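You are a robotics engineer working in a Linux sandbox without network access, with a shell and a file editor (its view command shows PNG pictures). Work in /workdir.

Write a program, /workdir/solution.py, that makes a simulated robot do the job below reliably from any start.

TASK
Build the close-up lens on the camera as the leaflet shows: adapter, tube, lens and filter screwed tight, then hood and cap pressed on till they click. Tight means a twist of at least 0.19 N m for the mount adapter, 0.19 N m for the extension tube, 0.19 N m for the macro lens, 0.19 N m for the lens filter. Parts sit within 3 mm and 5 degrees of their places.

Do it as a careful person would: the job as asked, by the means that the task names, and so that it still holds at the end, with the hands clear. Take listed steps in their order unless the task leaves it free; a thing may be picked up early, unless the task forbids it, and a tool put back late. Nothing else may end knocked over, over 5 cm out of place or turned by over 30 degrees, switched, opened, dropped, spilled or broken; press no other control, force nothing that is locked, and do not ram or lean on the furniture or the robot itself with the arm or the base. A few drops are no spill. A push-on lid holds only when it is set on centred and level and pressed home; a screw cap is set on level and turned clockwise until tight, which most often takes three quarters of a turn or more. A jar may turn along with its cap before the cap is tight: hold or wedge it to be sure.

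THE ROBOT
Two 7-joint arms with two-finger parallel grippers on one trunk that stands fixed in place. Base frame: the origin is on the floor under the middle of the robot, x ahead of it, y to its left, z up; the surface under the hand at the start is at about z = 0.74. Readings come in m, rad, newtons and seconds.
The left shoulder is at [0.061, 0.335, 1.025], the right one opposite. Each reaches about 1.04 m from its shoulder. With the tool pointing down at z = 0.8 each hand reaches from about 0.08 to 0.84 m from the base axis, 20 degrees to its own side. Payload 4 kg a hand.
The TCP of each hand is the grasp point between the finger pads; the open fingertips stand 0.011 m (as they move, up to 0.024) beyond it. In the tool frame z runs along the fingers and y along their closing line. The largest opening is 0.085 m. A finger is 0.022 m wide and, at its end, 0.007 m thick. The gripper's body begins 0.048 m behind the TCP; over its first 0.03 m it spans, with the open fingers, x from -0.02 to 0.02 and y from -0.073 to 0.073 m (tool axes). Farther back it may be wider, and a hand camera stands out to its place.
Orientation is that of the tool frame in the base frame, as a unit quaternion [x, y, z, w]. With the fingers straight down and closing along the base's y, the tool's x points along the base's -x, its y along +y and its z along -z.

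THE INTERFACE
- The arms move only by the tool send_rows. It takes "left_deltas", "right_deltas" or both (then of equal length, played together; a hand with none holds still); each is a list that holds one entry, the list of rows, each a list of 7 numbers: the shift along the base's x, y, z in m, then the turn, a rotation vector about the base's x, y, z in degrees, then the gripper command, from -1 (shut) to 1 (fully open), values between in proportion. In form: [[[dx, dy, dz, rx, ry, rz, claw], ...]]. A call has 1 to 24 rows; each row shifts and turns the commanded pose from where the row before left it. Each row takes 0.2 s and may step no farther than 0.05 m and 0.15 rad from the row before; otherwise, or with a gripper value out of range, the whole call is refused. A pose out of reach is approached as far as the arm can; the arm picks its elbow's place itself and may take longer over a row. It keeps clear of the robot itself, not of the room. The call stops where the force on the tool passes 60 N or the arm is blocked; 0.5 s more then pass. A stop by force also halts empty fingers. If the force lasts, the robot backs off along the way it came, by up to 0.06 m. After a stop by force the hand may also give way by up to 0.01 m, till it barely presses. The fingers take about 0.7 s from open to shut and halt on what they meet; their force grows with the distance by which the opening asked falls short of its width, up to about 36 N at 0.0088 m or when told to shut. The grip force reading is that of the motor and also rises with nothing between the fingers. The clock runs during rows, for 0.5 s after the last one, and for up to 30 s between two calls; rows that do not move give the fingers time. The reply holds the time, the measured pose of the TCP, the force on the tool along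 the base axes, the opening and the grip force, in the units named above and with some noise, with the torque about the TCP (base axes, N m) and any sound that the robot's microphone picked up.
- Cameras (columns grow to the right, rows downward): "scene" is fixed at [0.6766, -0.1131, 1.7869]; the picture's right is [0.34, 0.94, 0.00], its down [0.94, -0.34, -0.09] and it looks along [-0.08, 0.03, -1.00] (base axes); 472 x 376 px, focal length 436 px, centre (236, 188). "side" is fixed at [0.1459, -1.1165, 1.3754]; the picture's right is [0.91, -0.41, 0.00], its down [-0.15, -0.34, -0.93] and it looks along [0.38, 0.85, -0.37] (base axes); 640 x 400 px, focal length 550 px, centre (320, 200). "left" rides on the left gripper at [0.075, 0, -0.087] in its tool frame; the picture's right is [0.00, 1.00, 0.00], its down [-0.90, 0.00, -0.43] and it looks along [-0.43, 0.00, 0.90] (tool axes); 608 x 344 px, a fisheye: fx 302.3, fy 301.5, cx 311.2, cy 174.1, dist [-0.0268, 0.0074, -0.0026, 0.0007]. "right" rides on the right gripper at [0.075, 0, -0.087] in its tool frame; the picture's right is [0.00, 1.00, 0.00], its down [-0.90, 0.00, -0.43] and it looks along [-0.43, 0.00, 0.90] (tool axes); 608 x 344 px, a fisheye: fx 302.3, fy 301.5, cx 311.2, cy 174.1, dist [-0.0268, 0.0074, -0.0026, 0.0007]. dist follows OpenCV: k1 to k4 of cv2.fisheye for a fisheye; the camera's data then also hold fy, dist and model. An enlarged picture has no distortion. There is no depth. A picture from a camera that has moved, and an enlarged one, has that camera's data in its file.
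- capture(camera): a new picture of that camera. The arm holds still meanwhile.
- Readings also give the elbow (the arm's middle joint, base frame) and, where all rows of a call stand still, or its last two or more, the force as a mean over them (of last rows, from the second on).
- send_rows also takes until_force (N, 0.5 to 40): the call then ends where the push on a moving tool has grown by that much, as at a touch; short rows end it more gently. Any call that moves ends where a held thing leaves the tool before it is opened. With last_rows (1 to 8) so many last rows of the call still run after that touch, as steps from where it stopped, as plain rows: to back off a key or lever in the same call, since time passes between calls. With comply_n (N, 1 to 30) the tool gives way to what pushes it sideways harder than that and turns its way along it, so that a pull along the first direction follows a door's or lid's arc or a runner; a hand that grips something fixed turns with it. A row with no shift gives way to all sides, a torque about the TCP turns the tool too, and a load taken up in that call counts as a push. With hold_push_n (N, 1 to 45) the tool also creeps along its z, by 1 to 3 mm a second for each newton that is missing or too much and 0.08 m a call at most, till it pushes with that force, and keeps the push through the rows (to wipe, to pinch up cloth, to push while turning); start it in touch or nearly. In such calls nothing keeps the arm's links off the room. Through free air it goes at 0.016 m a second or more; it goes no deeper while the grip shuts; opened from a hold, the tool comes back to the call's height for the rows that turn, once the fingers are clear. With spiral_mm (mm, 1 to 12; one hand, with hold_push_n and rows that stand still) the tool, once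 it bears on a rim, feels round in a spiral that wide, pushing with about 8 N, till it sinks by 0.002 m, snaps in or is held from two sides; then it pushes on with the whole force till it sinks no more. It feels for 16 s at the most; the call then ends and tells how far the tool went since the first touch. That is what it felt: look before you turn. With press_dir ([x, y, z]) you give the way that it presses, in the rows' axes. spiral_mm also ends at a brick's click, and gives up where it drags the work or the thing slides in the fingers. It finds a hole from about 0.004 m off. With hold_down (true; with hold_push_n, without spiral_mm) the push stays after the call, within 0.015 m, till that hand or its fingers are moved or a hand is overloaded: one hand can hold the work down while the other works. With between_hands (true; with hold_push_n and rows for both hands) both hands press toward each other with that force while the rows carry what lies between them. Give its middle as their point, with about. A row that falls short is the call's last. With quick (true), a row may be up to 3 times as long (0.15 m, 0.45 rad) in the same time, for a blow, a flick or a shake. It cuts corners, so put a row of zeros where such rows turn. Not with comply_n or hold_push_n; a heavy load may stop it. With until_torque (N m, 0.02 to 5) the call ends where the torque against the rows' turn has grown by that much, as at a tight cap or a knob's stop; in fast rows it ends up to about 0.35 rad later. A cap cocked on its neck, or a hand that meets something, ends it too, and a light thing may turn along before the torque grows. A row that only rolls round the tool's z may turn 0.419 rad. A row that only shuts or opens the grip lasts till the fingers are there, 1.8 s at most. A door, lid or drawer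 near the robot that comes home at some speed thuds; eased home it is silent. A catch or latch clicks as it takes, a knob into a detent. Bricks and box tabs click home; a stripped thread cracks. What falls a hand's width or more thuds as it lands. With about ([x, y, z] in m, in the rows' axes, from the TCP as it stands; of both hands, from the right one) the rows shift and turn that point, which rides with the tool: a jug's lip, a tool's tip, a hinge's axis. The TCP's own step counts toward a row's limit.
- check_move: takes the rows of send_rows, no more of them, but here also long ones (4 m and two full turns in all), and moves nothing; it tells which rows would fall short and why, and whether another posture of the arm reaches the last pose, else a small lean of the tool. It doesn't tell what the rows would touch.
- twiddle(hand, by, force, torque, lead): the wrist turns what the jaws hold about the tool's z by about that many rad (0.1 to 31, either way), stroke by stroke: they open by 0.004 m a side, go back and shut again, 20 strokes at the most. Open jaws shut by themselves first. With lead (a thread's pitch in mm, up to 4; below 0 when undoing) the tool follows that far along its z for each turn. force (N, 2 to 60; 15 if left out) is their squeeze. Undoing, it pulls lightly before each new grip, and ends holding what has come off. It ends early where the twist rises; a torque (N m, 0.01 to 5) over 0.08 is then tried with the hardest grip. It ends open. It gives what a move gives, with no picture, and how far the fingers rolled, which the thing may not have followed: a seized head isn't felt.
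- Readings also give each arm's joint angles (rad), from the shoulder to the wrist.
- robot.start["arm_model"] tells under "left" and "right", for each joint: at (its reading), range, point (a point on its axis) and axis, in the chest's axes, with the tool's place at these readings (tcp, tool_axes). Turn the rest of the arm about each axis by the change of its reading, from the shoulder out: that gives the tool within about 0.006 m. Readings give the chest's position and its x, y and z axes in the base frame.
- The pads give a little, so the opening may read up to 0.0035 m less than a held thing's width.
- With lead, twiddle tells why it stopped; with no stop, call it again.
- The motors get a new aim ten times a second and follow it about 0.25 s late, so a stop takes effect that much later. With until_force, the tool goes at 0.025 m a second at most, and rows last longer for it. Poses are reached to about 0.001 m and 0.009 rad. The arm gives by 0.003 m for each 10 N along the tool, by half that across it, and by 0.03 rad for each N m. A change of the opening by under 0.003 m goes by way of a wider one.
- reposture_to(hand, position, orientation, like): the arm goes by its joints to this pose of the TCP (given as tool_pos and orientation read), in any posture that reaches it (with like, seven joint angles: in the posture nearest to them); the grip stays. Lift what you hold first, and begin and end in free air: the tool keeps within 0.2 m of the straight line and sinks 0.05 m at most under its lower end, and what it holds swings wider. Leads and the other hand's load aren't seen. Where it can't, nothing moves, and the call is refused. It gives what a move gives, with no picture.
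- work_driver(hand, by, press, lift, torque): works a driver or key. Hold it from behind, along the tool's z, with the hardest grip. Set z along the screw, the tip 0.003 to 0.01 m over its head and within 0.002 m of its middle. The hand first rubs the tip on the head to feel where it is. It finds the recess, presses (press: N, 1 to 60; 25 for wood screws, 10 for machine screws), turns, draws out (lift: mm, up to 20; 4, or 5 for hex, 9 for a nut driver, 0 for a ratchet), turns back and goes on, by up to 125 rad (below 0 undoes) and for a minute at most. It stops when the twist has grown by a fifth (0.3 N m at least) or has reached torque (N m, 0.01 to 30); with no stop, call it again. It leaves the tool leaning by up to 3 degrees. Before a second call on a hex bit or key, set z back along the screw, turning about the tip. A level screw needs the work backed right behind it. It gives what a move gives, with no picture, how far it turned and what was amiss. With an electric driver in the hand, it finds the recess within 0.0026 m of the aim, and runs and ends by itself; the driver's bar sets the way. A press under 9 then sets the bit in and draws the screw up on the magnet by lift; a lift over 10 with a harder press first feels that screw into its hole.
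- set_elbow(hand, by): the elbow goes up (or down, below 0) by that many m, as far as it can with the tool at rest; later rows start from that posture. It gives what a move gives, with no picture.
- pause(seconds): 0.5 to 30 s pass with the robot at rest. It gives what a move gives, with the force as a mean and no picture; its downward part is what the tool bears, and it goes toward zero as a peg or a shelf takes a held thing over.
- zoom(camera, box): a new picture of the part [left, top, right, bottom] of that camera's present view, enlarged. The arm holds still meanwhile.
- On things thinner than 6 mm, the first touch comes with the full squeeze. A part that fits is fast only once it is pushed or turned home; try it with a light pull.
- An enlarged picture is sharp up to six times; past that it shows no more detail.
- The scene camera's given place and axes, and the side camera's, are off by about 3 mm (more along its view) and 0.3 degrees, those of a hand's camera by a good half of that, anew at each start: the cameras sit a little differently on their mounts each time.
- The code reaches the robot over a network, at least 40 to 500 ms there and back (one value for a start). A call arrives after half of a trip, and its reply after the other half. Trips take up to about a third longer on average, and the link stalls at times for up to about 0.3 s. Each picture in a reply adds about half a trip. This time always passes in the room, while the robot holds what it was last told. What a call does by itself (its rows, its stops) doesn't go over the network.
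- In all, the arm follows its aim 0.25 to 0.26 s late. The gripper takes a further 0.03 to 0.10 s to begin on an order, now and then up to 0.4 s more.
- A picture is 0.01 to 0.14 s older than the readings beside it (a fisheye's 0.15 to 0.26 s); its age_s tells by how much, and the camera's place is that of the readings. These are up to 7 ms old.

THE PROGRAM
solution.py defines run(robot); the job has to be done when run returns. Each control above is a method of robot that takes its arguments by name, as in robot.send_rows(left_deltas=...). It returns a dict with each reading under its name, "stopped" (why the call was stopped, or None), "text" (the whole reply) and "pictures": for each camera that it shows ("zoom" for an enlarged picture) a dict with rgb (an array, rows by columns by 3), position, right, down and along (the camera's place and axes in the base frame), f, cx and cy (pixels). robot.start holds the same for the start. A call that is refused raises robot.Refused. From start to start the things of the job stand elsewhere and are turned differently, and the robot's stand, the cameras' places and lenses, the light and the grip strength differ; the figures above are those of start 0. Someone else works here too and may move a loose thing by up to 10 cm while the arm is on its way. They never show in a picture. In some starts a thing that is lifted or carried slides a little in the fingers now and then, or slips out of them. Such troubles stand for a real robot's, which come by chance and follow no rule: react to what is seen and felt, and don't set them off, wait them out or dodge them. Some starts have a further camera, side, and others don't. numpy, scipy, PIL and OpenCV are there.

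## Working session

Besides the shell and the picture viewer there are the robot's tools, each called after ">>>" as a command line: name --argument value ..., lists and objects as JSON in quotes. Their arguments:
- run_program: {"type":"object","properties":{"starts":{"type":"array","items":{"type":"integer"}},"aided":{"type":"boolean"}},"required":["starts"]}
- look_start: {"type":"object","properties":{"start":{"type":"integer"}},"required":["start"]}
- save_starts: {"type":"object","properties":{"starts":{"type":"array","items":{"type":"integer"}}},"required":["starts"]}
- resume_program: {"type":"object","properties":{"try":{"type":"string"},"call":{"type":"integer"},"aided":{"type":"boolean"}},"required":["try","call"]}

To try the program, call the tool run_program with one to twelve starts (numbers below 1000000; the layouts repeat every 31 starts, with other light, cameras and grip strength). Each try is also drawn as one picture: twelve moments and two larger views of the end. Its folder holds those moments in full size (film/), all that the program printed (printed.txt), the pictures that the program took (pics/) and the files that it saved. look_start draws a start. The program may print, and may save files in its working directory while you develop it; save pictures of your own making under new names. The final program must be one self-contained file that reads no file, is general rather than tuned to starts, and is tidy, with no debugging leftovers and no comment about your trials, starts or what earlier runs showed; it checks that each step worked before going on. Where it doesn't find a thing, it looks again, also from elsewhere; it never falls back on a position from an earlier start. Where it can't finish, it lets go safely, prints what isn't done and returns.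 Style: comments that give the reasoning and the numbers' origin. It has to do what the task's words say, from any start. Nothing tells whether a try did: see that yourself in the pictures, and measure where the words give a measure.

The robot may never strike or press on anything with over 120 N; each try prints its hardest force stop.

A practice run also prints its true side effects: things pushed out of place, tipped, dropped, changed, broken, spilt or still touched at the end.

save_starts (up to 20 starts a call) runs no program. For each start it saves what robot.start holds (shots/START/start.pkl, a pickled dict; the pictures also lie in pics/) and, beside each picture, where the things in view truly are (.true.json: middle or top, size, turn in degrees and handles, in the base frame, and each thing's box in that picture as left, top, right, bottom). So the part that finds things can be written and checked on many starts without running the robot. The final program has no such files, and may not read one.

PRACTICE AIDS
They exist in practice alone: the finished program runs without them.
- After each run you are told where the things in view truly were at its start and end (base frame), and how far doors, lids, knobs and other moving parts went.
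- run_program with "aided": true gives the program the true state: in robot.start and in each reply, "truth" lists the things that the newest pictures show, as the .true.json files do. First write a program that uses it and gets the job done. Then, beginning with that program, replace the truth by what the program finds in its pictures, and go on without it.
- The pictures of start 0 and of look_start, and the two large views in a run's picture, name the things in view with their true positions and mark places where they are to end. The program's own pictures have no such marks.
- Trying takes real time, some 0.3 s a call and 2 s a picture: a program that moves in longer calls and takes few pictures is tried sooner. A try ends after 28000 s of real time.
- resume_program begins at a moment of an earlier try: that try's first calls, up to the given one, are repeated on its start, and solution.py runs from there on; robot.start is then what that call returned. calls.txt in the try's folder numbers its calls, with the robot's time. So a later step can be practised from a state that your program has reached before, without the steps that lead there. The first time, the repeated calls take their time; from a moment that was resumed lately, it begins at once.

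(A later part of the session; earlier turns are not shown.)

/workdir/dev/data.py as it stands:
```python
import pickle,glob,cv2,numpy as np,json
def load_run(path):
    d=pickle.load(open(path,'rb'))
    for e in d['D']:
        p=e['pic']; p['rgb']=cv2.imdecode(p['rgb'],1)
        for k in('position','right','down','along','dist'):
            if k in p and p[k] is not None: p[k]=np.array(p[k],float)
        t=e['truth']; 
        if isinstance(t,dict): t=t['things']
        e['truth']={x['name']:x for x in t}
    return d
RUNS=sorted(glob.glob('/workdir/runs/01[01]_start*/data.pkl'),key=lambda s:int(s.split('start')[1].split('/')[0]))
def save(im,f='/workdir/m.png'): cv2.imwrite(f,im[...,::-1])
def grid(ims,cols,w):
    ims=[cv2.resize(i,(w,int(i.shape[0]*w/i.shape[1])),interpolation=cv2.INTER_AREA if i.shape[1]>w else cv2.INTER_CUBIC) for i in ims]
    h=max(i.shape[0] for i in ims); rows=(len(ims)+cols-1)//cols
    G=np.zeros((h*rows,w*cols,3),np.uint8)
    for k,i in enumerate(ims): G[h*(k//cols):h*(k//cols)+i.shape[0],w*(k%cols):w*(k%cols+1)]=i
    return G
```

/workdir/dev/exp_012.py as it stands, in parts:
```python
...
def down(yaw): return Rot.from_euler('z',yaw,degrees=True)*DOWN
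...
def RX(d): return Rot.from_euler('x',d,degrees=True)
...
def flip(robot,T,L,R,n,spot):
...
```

```bash
cd /workdir
grep -l snap runs/*/log.txt runs/*/printed.txt; for f in $(grep -l "snap" runs/010*/log.txt runs/010*/printed.txt 2>/dev/null); do echo $f; grep -n -B16 -A12 "heard" $f | cut -c1-260 | head -70; done
```

```text
runs/012_start31/log.txt
runs/010_start31/printed.txt
runs/010_start31/printed.txt
22-["right joints allow a turn about the tool's z of: [5.934, -1.047]"] ([0.579, -0.218, 0.766], 78.0, 0, [0.751, 0.782]) ([0.574, 0.041, 0.757], 89.0, 0, [0.751, 0.764])
23-shut t 71.2 p [ 0.7457 -0.1605  0.7797] tilt 12.24 yaw 14.2 F [-0.5  1.   0. ] M [-0.01  0.   -0.01] w 0.0558 gf 27.5 j7 2.627 stop None
24-put t 79.0 p [ 0.5819 -0.2396  0.7883] tilt 13.39 yaw 14.2 F [ 0.4 -1.3 26.8] M [ 0.05 -0.08 -0.02] w 0.0547 gf 25.9 j7 2.239 stop None
25-shut t 90.4 p [ 0.5834 -0.2278  0.786 ] tilt 1.13 yaw 0.3 F [-0.1  6.  21.4] M [ 0.26 -0.14  0.06] w 0.0741 gf 20.2 j7 2.262 stop None
26-over t 97.9 p [ 0.5739 -0.2273  0.8115] tilt 0.0 yaw 0.0 F [-0.3  0.6  0.6] M [-0.01  0.    0.01] w 0.0566 gf 27.1 j7 2.264 stop None
27-touch t 100.4 p [ 0.5746 -0.2268  0.7965] tilt 0.11 yaw 0.0 F [-0.1  0.8  2.3] M [ 0.09  0.02 -0.03] w 0.0566 gf 26.9 j7 2.253 stop None
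28-    [] ([0.573, -0.227, 0.787], 91.0, 5, [0.777, 0.797]) ([0.574, -0.227, 0.767], 79.0, 1, [0.751, 0.783])
29-press5 t 101.8 p [ 0.5746 -0.2266  0.7958] tilt 0.16 yaw 0.0 F [-1.1 -0.7  4.4] M [ 0.08  0.   -0.05] w 0.0566 gf 27.0 j7 2.253 stop None
30-     [] ([0.574, -0.227, 0.786], 91.0, 5, [0.776, 0.797]) ['stopped', 'text', 'time', 'chest position', 'chest axes', 'truth', 'pictures']
31-press9 t 103.3 p [ 0.5748 -0.2266  0.7954] tilt 0.49 yaw 0.0 F [-0.6  0.1  9.3] M [ 0.14 -0.05 -0.01] w 0.0566 gf 27.3 j7 2.251 stop None
32-     [] ([0.574, -0.227, 0.786], 91.0, 5, [0.776, 0.796]) ['stopped', 'text', 'time', 'chest position', 'chest axes', 'truth', 'pictures']
33-press13 t 104.8 p [ 0.5751 -0.2262  0.7953] tilt 0.57 yaw 0.1 F [-1.6 -0.8 12.8] M [ 0.25 -0.04  0.04] w 0.0566 gf 26.9 j7 2.251 stop None
34-     [] ([0.574, -0.226, 0.786], 91.0, 5, [0.776, 0.796]) ['stopped', 'text', 'time', 'chest position', 'chest axes', 'truth', 'pictures']
35-press17 t 106.2 p [ 0.5759 -0.2259  0.7943] tilt 0.65 yaw 0.1 F [-2.5 -1.  17.3] M [0.27 0.01 0.02] w 0.0562 gf 27.4 j7 2.253 stop None
36-     [] ([0.575, -0.226, 0.785], 91.0, 4, [0.776, 0.795]) ['stopped', 'text', 'time', 'chest position', 'chest axes', 'truth', 'pictures']
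37-press22 t 107.7 p [ 0.5756 -0.2274  0.7911] tilt 0.47 yaw 0.0 F [-4.7 -2.5 20.2] M [ 0.1  -0.02 -0.02] w 0.0556 gf 27.1 j7 2.246 stop None
38:     ['heard: snap'] ([0.574, -0.227, 0.784], 91.0, 0, [0.777, 0.791]) ['stopped', 'text', 'time', 'chest position', 'chest axes', 'heard', 'truth', 'pictures']
39-press28 t 109.2 p [ 0.5759 -0.2272  0.7901] tilt 0.62 yaw -0.0 F [-4.3 -2.6 27.2] M [-0.01  0.09 -0.05] w 0.0556 gf 26.9 j7 2.241 stop None
40-     [] ([0.574, -0.227, 0.784], 91.0, 0, [0.777, 0.791]) ['stopped', 'text', 'time', 'chest position', 'chest axes', 'truth', 'pictures']
41-press35 t 110.6 p [ 0.5771 -0.2269  0.7833] tilt 0.7 yaw -0.0 F [-3.2 -2.8 27.1] M [-0.02  0.06 -0.03] w 0.0556 gf 26.5 j7 2.236 stop None
42-     [] ([0.575, -0.227, 0.784], 91.0, 0, [0.777, 0.791]) ['stopped', 'text', 'time', 'chest position', 'chest axes', 'truth', 'pictures']
43-pulled t 114.1 p [ 0.5742 -0.2266  0.7972] tilt 0.16 yaw -0.0 F [-0.2 -0.3 -0.4] M [-0.02 -0.02  0.  ] w 0.0556 gf 25.5 j7 2.253 stop None
44-["right joints allow a turn about the tool's z of: [6.283, -0.873]"] ([0.572, -0.227, 0.798], 91.0, 1, [0.791, 0.806]) ([0.571, -0.227, 0.781], 80.0, 1, [0.765, 0.797])
```

```bash
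cd /workdir && for s in 16 24 25; do echo "=== $s"; grep -E "^(offer|took|put|\(|None|moved|Trace)" runs/012_start$s/log.txt | cut -c1-170; done; grep calib runs/012_start21/log.txt | cut -c1-150; ls runs/012_start31 runs/012_start31/film | head -40
```

```text
=== 16
offer t 24.6 p [0.4506 0.0155 0.9696] tilt 90.29 yaw 90.1 F [0.  0.3 0.1] M [0.01 0.   0.  ] w 0.0536 gf 42.7 j7 2.632 stop None
([0.451, 0.0, 0.969], 180.0, 90, [0.938, 0.999]) [0.45 0.   0.97]
took t 34.8 p [ 0.4496 -0.0123  0.9699] tilt 89.92 yaw 0.4 F [-0.1 -0.3  0. ] M [-0.05  0.   -0.08] w 0.054 gf 42.0 j7 2.733 stop None
([0.451, 0.0, 0.971], 180.0, 90, [0.94, 1.001])
put t 48.6 p [ 0.4393 -0.1195  0.7676] tilt 0.16 yaw 0.3 F [-0.4 -0.8  0.5] M [ 0.02 -0.01 -0.01] w 0.054 gf 41.1 j7 1.85 stop stopped in row 4 (right hand): the force on
([0.44, -0.119, 0.755], 172.0, 180, [0.74, 0.771])
offer t 79.0 p [0.4511 0.0222 0.9722] tilt 90.0 yaw 90.0 F [ 0.5  0.4 -0.2] M [ 0.01  0.03 -0.02] w 0.0551 gf 42.2 j7 2.011 stop None
([0.451, 0.002, 0.97], 0.0, 90, [0.938, 1.003]) [0.45 0.   0.97]
took t 89.2 p [ 0.4502 -0.0141  0.9703] tilt 89.92 yaw -0.1 F [ 0.1  0.3 -0.2] M [-0.04  0.    0.01] w 0.0549 gf 42.2 j7 2.744 stop None
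([0.451, 0.003, 0.97], 0.0, 90, [0.938, 1.003])
put t 102.7 p [ 0.4405 -0.0001  0.7638] tilt 0.34 yaw 0.0 F [ 0.6 -0.7  0.3] M [ 0.01 -0.01  0.02] w 0.0549 gf 42.1 j7 1.819 stop stopped in row 3 (right hand): the force
([0.441, 0.0, 0.747], -10.0, 180, [0.74, 0.754])
=== 24
offer t 22.6 p [ 0.4495 -0.0321  0.9711] tilt 89.66 yaw -89.9 F [ 0.2  0.3 -2.5] M [-0.07 -0.02  0.02] w 0.0534 gf 28.7 j7 2.531 stop None
([0.449, -0.002, 0.969], -1.0, 84, [0.935, 1.004]) [0.45 0.   0.97]
took t 34.2 p [0.4509 0.0231 0.9677] tilt 90.41 yaw -0.2 F [-0.9  0.1  0.7] M [-0.06 -0.01  0.03] w 0.0548 gf 29.3 j7 2.763 stop None
([0.45, -0.005, 0.968], 0.0, 88, [0.935, 1.0])
put t 50.5 p [ 0.4425 -0.1202  0.7994] tilt 0.34 yaw 0.1 F [ 1.3 -0.4  0. ] M [ 0.04  0.01 -0.02] w 0.0532 gf 29.9 j7 1.868 stop stopped in row 6 (left hand): the force o
([0.441, -0.12, 0.771], 11.0, 180, [0.74, 0.803])
offer t 85.9 p [0.4514 0.0158 0.9715] tilt 90.23 yaw 90.6 F [ 0.8  0.6 -0.4] M [ 0.   -0.01  0.  ] w 0.0541 gf 29.6 j7 2.824 stop None
([0.451, -0.001, 0.971], 0.0, 90, [0.937, 1.006]) [0.45 0.   0.97]
took t 97.2 p [ 0.4511 -0.0096  0.9705] tilt 89.84 yaw 0.2 F [ 0.2 -2.2  3. ] M [-0.01 -0.01  0.09] w 0.0544 gf 29.9 j7 2.74 stop None
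([0.451, 0.0, 0.969], 0.0, 91, [0.934, 1.004])
put t 114.0 p [0.4403 0.0013 0.7647] tilt 0.26 yaw -0.1 F [-0.3  0.8  0.5] M [ 0.03  0.   -0.02] w 0.0544 gf 29.2 j7 1.81 stop stopped in row 6 (right hand): the force on
([0.441, 0.002, 0.755], -20.0, 180, [0.74, 0.771])
=== 25
offer t 23.6 p [0.4503 0.0176 0.9715] tilt 89.77 yaw 90.1 F [ 0.3  1.1 -0.8] M [-0.01  0.01  0.04] w 0.0493 gf 23.7 j7 2.923 stop None
([0.45, 0.001, 0.971], 0.0, 90, [0.936, 1.006]) [0.45 0.   0.97]
took t 34.7 p [ 0.4515 -0.0116  0.9703] tilt 90.32 yaw 0.3 F [ 0.3 -0.3  3.2] M [-0.1  -0.05  0.08] w 0.0491 gf 23.5 j7 2.763 stop None
([0.45, 0.001, 0.968], 0.0, 90, [0.934, 1.003])
put t 49.7 p [ 0.4402 -0.1201  0.7694] tilt 0.11 yaw 0.1 F [ 0.8 -0.1  0.6] M [-0.02  0.01 -0.01] w 0.0491 gf 23.3 j7 1.869 stop stopped in row 4 (right hand): the force 
([0.439, -0.12, 0.756], -56.0, 180, [0.74, 0.773])
offer t 82.5 p [ 0.4509 -0.0315  0.9703] tilt 89.77 yaw -89.8 F [-0.2 -0.5 -2.3] M [-0.07 -0.02 -0.01] w 0.0541 gf 23.8 j7 1.855 stop None
([0.451, 0.001, 0.97], 7.0, 90, [0.942, 0.997]) [0.45 0.   0.97]
took t 94.7 p [0.4505 0.0278 0.9694] tilt 89.84 yaw 0.0 F [-1.2  0.3 -0.4] M [-0.05  0.04  0.12] w 0.0539 gf 23.7 j7 2.733 stop None
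([0.451, 0.0, 0.968], -14.0, 90, [0.941, 0.996])
put t 109.9 p [ 0.4396 -0.0013  0.7992] tilt 0.16 yaw -0.3 F [0.2 0.3 0.8] M [-0.01 -0.06 -0.02] w 0.0539 gf 23.7 j7 1.84 stop stopped in row 5 (left hand): the force on 
([0.44, -0.001, 0.771], 89.0, 180, [0.74, 0.803])
calib t 18.6 p [0.5961 0.0804 0.9005] tilt 0.32 yaw 0.1 F [-0.4  0.3  0.1] M [ 0.02  0.   -0.01] w 0.0853 gf 0.1 j7 2.239 stop None
calib t 21.1 p [0.5837 0.087  0.8378] tilt 19.69 yaw -1.3 F [ 0.7 -0.1  0.5] M [-0.01  0.   -0.02] w 0.0853 gf 0.1 j7 1.763 stop None
calib t 25.3 p [0.5961 0.0809 0.8416] tilt 0.16 yaw 90.0 F [ 0.3 -0.4  0.6] M [ 0.01 -0.03  0.01] w 0.0853 gf 0.1 j7 0.7 stop None
calib t 29.5 p [0.5984 0.0815 0.8421] tilt 0.11 yaw -179.8 F [0.5 0.3 0.4] M [ 0.01 -0.01  0.  ] w 0.0853 gf 0.0 j7 -0.695 stop None
calib t 31.9 p [0.5639 0.0966 0.8944] tilt 19.86 yaw 178.3 F [ 0.2  0.6 -0.1] M [0.01 0.04 0.01] w 0.0853 gf 0.0 j7 -0.838 stop None
calib t 36.1 p [0.5975 0.0807 0.9016] tilt 0.36 yaw 90.2 F [-0.3 -0.4  0.4] M [ 0.03 -0.03  0.03] w 0.0853 gf 0.0 j7 0.721 stop None
calib t 45.4 p [0.5965 0.0805 0.9005] tilt 0.26 yaw 0.0 F [-0.3 -0.1  0. ] M [-0.01  0.02 -0.01] w 0.0851 gf 0.2 j7 2.318 stop None
calib t 48.0 p [0.5856 0.072  0.8392] tilt 20.02 yaw 2.0 F [-0.2 -0.1 -0.9] M [0. 0. 0.] w 0.0851 gf 0.1 j7 1.911 stop None
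calib t 52.3 p [0.5966 0.0809 0.8424] tilt 0.11 yaw -90.2 F [ 0.1 -0.3  0.2] M [0.03 0.03 0.02] w 0.0851 gf 0.1 j7 0.764 stop None
calib t 56.5 p [0.5967 0.0814 0.8407] tilt 0.0 yaw -180.0 F [ 0.4 -0.6  0. ] M [-0.01 -0.03 -0.05] w 0.0851 gf 0.0 j7 -0.696 stop None
calib t 59.2 p [0.5681 0.0587 0.8951] tilt 19.95 yaw -178.3 F [-0.8 -0.6 -0.7] M [ 0.02 -0.04  0.  ] w 0.0851 gf 0.0 j7 -0.796 stop None
calib t 63.4 p [0.5969 0.0819 0.9004] tilt 0.0 yaw -90.0 F [ 0.2 -0.2  0.6] M [ 0.01  0.   -0.01] w 0.0851 gf 0.1 j7 0.763 stop None
runs/012_start31:
calls.txt
data.pkl
film
film.png
log.txt
pics
printed.txt
solution.py

runs/012_start31/film:
00_0s.png
01_12s.png
02_18s.png
03_31s.png
04_37s.png
05_49s.png
06_55s.png
07_69s.png
08_74s.png
09_86s.png
10_91s.png
11_98s.png
```

```bash
cd /workdir
cat >> dev/data.py <<'E'
R12={int(s.split('start')[1].split('/')[0]):s for s in glob.glob('/workdir/runs/012_start*/data.pkl')}
E
python -c "
import sys; sys.path.insert(0,'dev')
from data import *
ims=[];seen=set()
for s in (6,14,16,24,25,29):
    d=load_run(R12[s])
    for e in d['D']:
        t=e['tag']
        if t.split(':')[0] in('at','held','around','flipped_at','flipped') and t not in seen: seen.add(t); ims.append((t.split(':')[1],t,e['pic']['rgb']))
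ims.sort(key=lambda x:x[0]); print([i[1] for i in ims])
save(grid([i[2] for i in ims],5,400))
"
```

```text
['at:extension tube', 'held:extension tube', 'around:extension tube', 'flipped_at:extension tube', 'flipped:extension tube', 'at:hood cap', 'held:hood cap', 'around:hood cap', 'flipped_at:hood cap', 'flipped:hood cap', 'at:lens filter', 'held:lens filter', 'around:lens filter', 'flipped_at:lens filter', 'flipped:lens filter', 'at:lens hood', 'held:lens hood', 'around:lens hood', 'flipped_at:lens hood', 'flipped:lens hood', 'at:macro lens', 'held:macro lens', 'around:macro lens', 'flipped_at:macro lens', 'flipped:macro lens', 'at:mount adapter', 'held:mount adapter', 'around:mount adapter', 'flipped_at:mount adapter', 'flipped:mount adapter']
```

View /workdir/m.png

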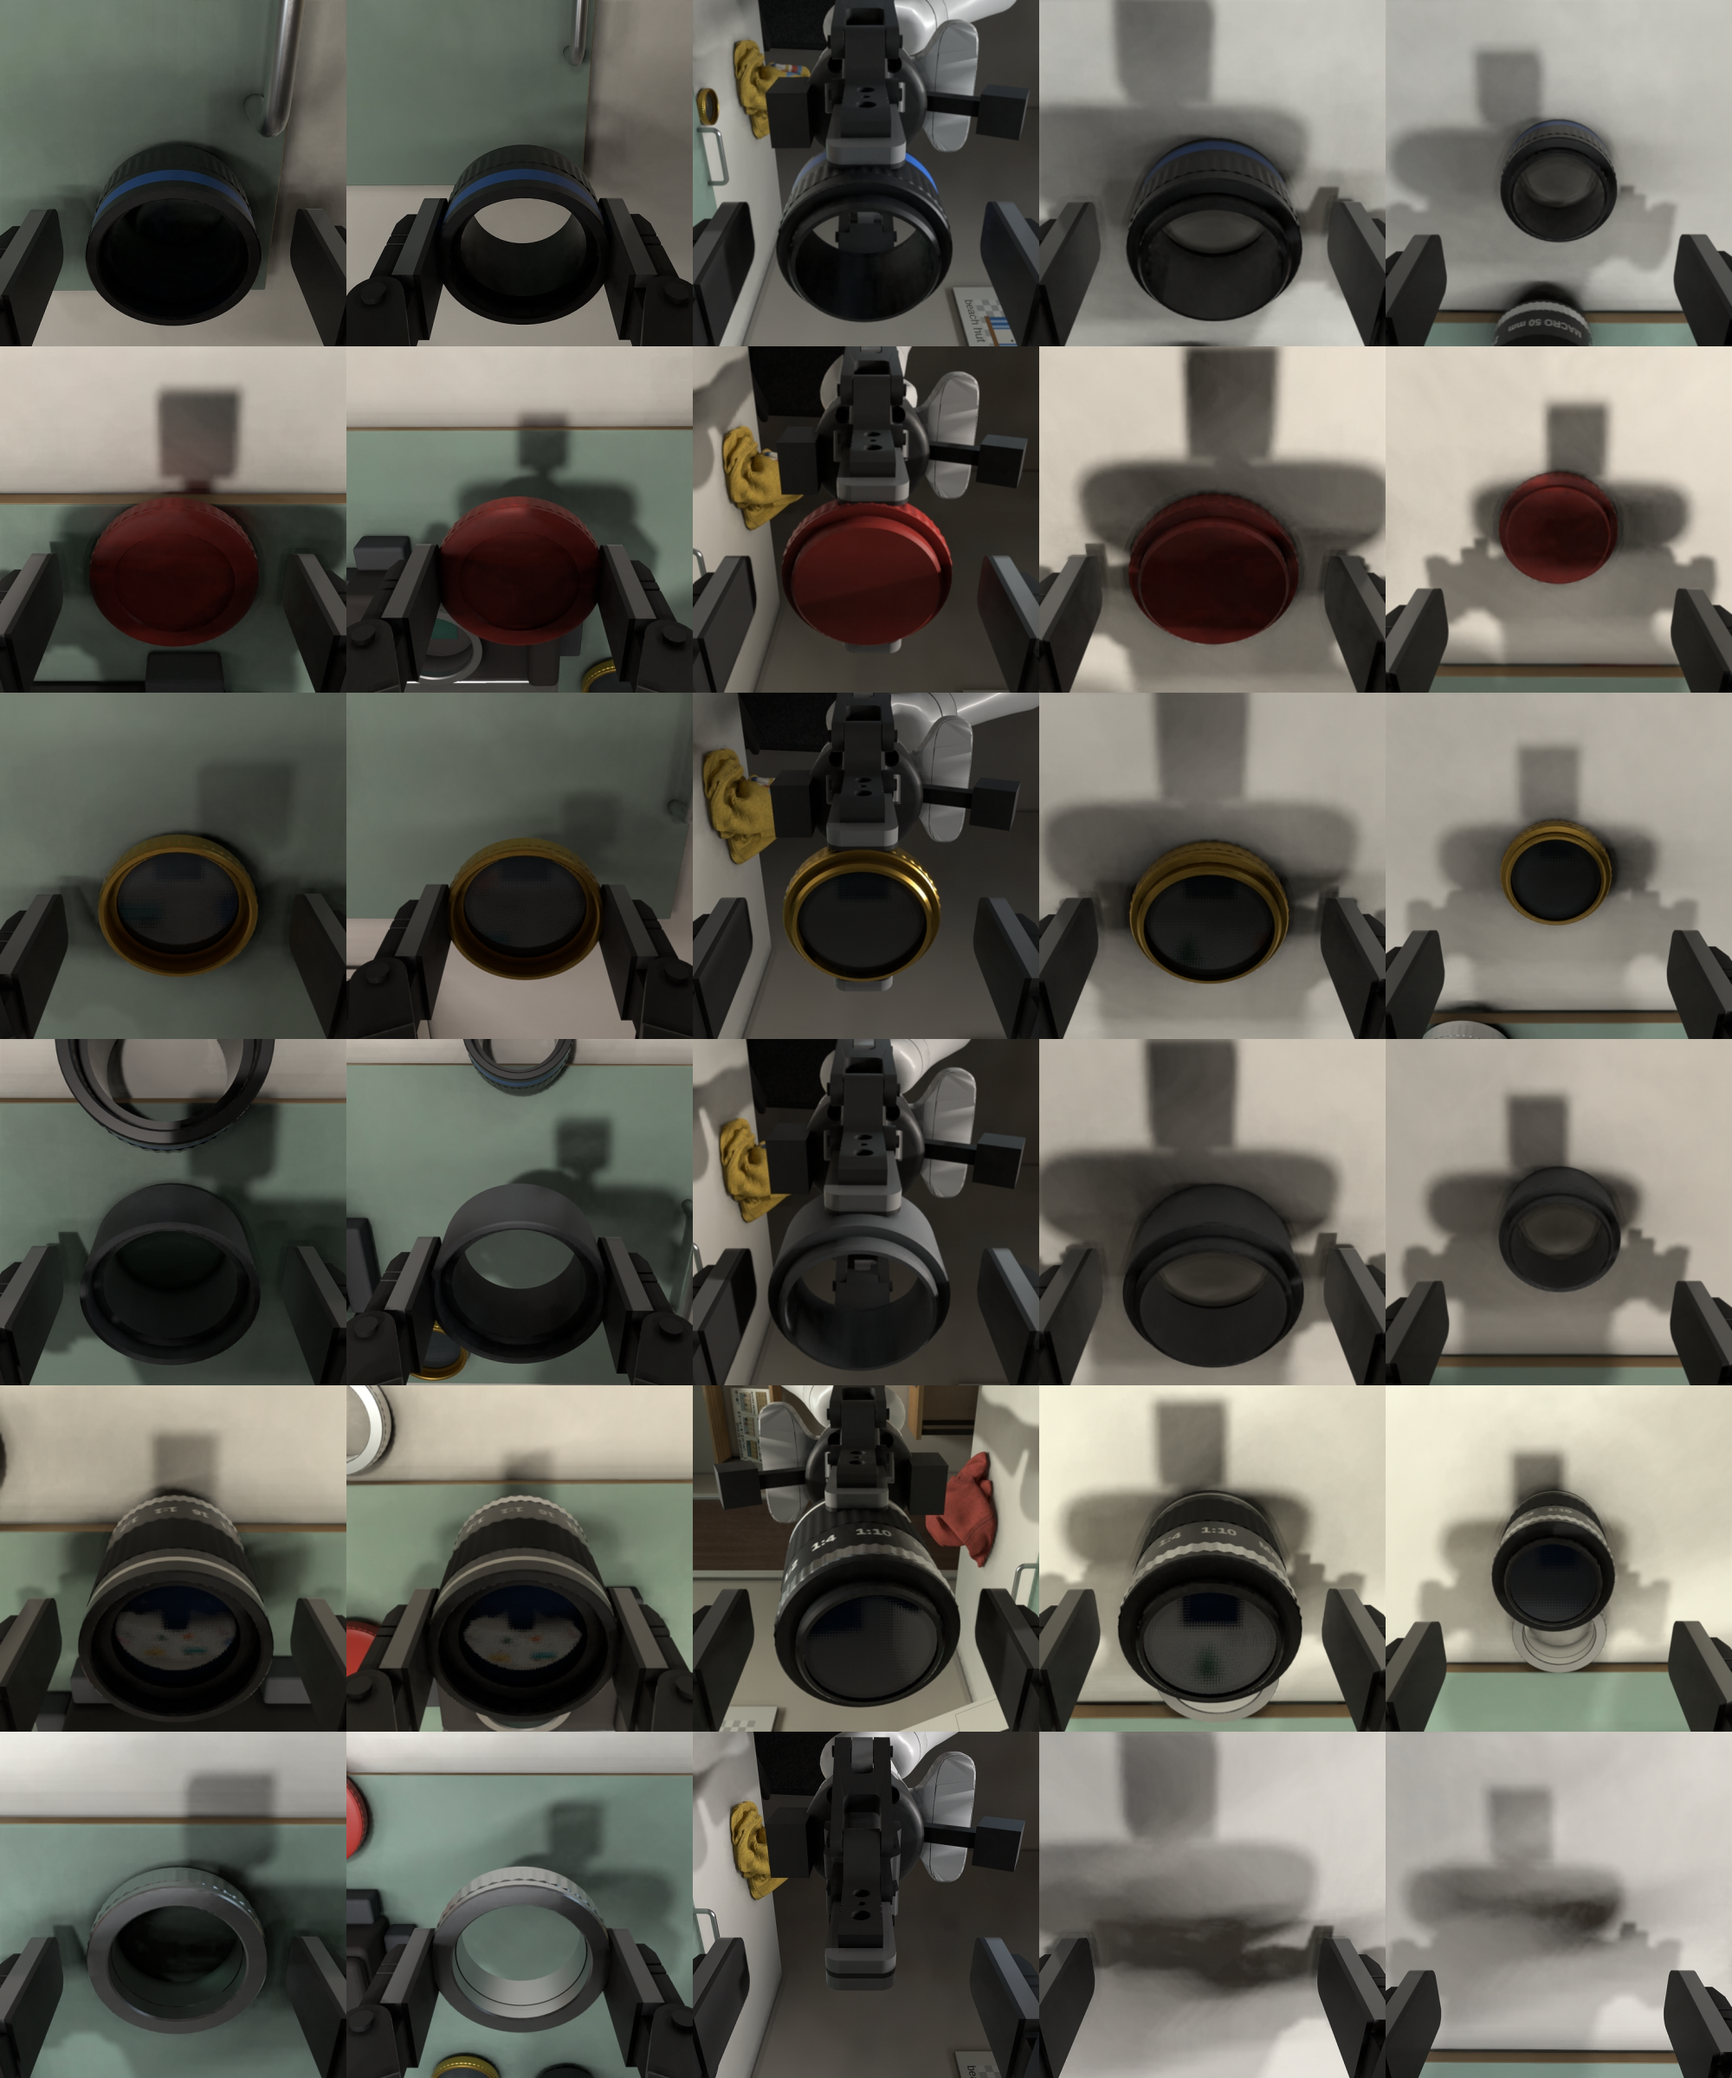

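```bash
mkdir -p /workdir/src && cd /workdir && cat > dev/eng0.py <<'E'
import numpy as np, cv2
from scipy.spatial.transform import Rotation as Rot
MM=1e-3
UP=np.array([0,0,1.])
def unit(v): return v/np.linalg.norm(v,axis=-1,keepdims=True)
def basis(axis,towards=(1.,0.013,0.007)):
    y=unit(np.cross(axis,towards)); return np.array([np.cross(y,axis),y,axis])
class Picture:
    def __init__(s,rgb,origin,axes,f,middle,blind=None):
        s.rgb,s.origin,s.axes,s.f,s.middle=rgb,np.asarray(origin,float),np.asarray(axes,float),f,np.asarray(middle,float)
        s.K=np.array([[f,0,middle[0]],[0,f,middle[1]],[0,0,1]])
    def project(s,P):
        q=(P-s.origin)@s.axes.T; return s.middle+s.f*q[...,:2]/q[...,2:]
    def patch(s,centre,pixel,size):
        d=centre-s.origin; dist=np.linalg.norm(d); p=Picture(None,s.origin,basis(d/dist,s.axes[0]),dist/pixel,[(size-1)/2]*2)
        Hm=p.K@p.axes@s.axes.T@np.linalg.inv(s.K)
        p.rgb=cv2.warpPerspective(s.rgb,Hm,(size,size),flags=cv2.INTER_CUBIC); return p
def pic(e):
    p=e['pic']; return Picture(p['rgb'],p['position'],[p['right'],p['down'],p['along']],p['f'],[p['cx'],p['cy']])
def bright(rgb,g=0.5): 
    x=rgb.astype(np.float32); return (255*np.clip(x/np.percentile(x,97),0,1)**g).astype(np.uint8)
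E
python -c "
import sys; sys.path.insert(0,'dev')
from data import *; from eng0 import *
for r in RUNS[:17]:
    d=load_run(r); p=d['D'][0]['pic']; print({k:v for k,v in p.items() if k in('model','dist','fy','f','cx','cy')})
ims=[]
want=[('at:mount adapter',4),('held:mount adapter',29),('held:extension tube',14),('around:extension tube',25),('held:macro lens',25),('around:macro lens',24),('held:lens filter',6),('around:lens filter',6),('held:lens hood',24),('around:lens hood',24),('held:hood cap',29),('around:hood cap',16)]
for t,s in want:
    e=[e for e in load_run(R12[s])['D'] if e['tag']==t][0]; c=np.array(e['truth'][t.split(':')[1]]['centre'])
    ims.append(bright(pic(e).patch(c,0.00016,500).rgb))
print(e['pic']['f'],e['pic']['cx'],e['pic']['cy'])
save(grid(ims,4,500))
"
```

```text
{'f': 456.1, 'cx': 236.0, 'cy': 188.0}
{'f': 462.9, 'cx': 236.0, 'cy': 188.0}
{'f': 508.0, 'cx': 236.0, 'cy': 188.0}
{'f': 413.2, 'cx': 236.0, 'cy': 188.0}
{'f': 475.3, 'cx': 236.0, 'cy': 188.0}
{'f': 475.4, 'cx': 236.0, 'cy': 188.0}
{'f': 440.6, 'cx': 236.0, 'cy': 188.0}
{'f': 416.3, 'cx': 236.0, 'cy': 188.0}
{'f': 359.4, 'cx': 236.0, 'cy': 188.0}
{'f': 428.3, 'cx': 236.0, 'cy': 188.0}
{'f': 412.7, 'cx': 236.0, 'cy': 188.0}
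{'f': 516.5, 'cx': 236.0, 'cy': 188.0}
{'f': 506.6, 'cx': 236.0, 'cy': 188.0}
{'f': 434.6, 'cx': 236.0, 'cy': 188.0}
{'f': 456.4, 'cx': 236.0, 'cy': 188.0}
{'f': 413.2, 'cx': 236.0, 'cy': 188.0}
{'f': 467.3, 'cx': 236.0, 'cy': 188.0}
669.1 304.4 275.6
```

View /workdir/m.png

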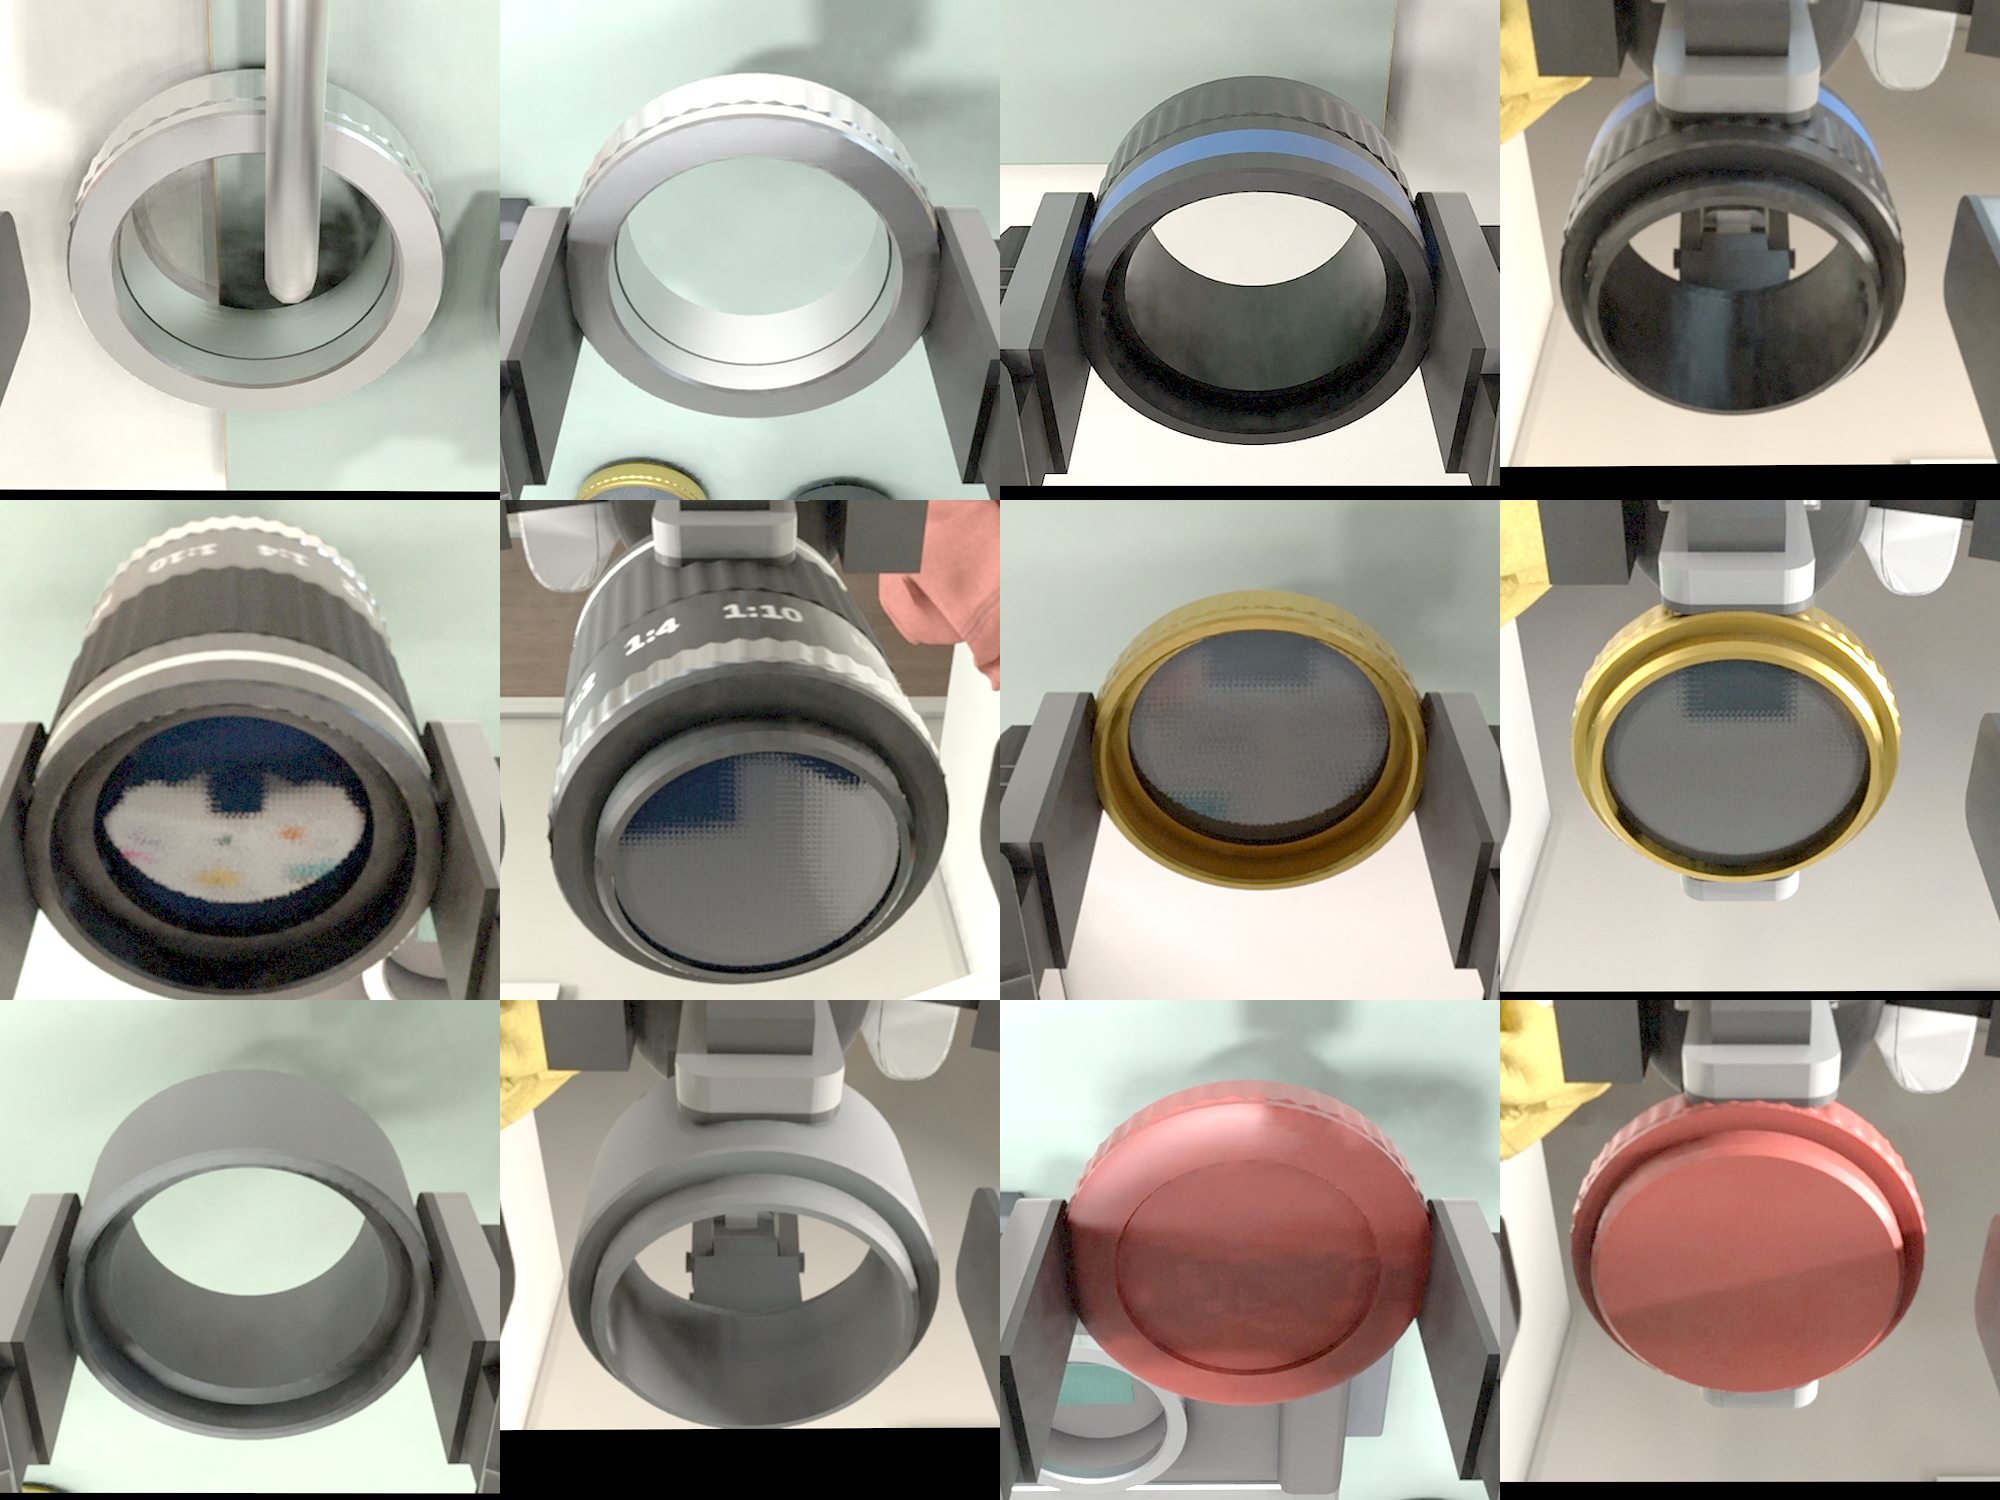

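```bash
cd /workdir && cat > src/a_shapes.py <<'E'
import cv2
import numpy as np
from scipy.spatial.transform import Rotation

MM = 0.001
UP = np.array([0.0, 0.0, 1.0])


def unit(v):
    return v / np.linalg.norm(v, axis=-1, keepdims=True)


def frame(z, towards=(1.0, 0.013, 0.007)):
    """Rows x, y, z of a frame with this z, its x turned as far as possible to `towards`."""
    y = unit(np.cross(z, np.add(towards, 1e-7 * np.array([3, 2, 1]))))
    return np.array([np.cross(y, z), y, z])


def angle(a, b):
    """Degrees between two unit vectors."""
    return float(np.degrees(np.arccos(np.clip(np.dot(a, b), -1, 1))))


class Pose:
    """Where a round part is: its middle, and the direction from its foot to its top."""

    def __init__(self, middle, axis=UP):
        self.middle, self.axis = np.array(middle, float), unit(np.array(axis, float))

    @property
    def tilt(self):
        return angle(self.axis, UP)


class Shape:
    CELL = 0.2 * MM

    def __init__(self, name, outline, rims, paint):
        self.name = name
        outline = np.array(outline, float) * MM
        self.radius, self.height = outline.max(0)
        self.rims = np.array(rims, float) * MM - [0, self.height / 2]
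        self.paint = np.array([p[:2] for p in paint], float) * MM - [0, self.height / 2]
        self.colours = np.array([COLOURS.index(p[2]) for p in paint])
        self.section = np.zeros((int(self.height / self.CELL) + 3, int(self.radius / self.CELL) + 3), np.uint8)
        cv2.fillPoly(self.section, [np.round(outline / self.CELL + [0, 1]).astype(np.int32)], 1)

    def in_sight(self, points, eye):
        """Which points of the surface the part itself doesn't hide from the eye."""
        steps = np.r_[0.9, np.arange(1.6, 80, 1.6)] * MM
        ray = points[:, None] + steps[:, None] * unit(eye - points)[:, None]
        r = np.hypot(ray[..., 0], ray[..., 1]) / self.CELL + 0.5
        z = (ray[..., 2] + self.height / 2) / self.CELL + 1.5
        rows, columns = self.section.shape
        return ~self.section[np.clip(z, 0, rows - 1).astype(int), np.minimum(r, columns - 1).astype(int)].any(1)

    def edges(self, pose, eye, spacing=3.5 * MM):
        """Points and tangents of the edges that an eye sees: the rims and the two flanks."""
        axes = frame(pose.axis, eye - pose.middle)
        eye = axes @ (eye - pose.middle)
        points, tangents = circles(self.rims, int(2 * np.pi * self.radius / spacing))
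        ring = np.repeat(np.arange(len(self.rims)), len(points) // len(self.rims))
        seen = self.in_sight(points + 0.5 * MM * self.outward[ring, :1] * np.cross(tangents, UP) + 0.5 * MM * self.outward[ring, 1:] * UP, eye)
        points, tangents, ring = points[seen], tangents[seen], ring[seen]
        if eye[0] > 1.2 * self.radius and self.height > 10 * MM:
            step = spacing * np.linalg.norm(eye) / eye[0]
            z = np.arange(SPIGOT + step / 2, self.height - step / 4, step) - self.height / 2
            x = self.radius ** 2 / eye[0]
            flanks = np.array([(x, side * np.sqrt(self.radius ** 2 - x * x), h) for side in (-1, 1) for h in z]).reshape(-1, 3)
            points, tangents = np.r_[points, flanks], np.r_[tangents, np.tile(UP, (len(flanks), 1))]
            ring = np.r_[ring, np.full(len(flanks), -1)]
        self.last_ring = ring
        return pose.middle + points @ axes, tangents @ axes


def circles(rings, count):
    """`count` points on each ring (radius, height) about the z axis, and their tangents."""
    turn = (np.arange(count) + 0.5) * 2 * np.pi / count
    c, s = np.tile(np.cos(turn), len(rings)), np.tile(np.sin(turn), len(rings))
    r, z = np.repeat(rings, count, 0).T
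    return np.c_[r * c, r * s, z], np.c_[-s, c, 0 * c]

SPIGOT = 5 * MM
COLOURS = ['dark', 'silver', 'gold', 'red', 'blue']
E
cat > dev/profile_probe.py <<'E'
# overlay of (r,z) grid to read profiles: unwrap picture along the near/far meridian
import sys; sys.path.insert(0,'/workdir/dev')
from data import *; from eng0 import *
from scipy.optimize import least_squares
E
echo
```

```text
(no output)
```

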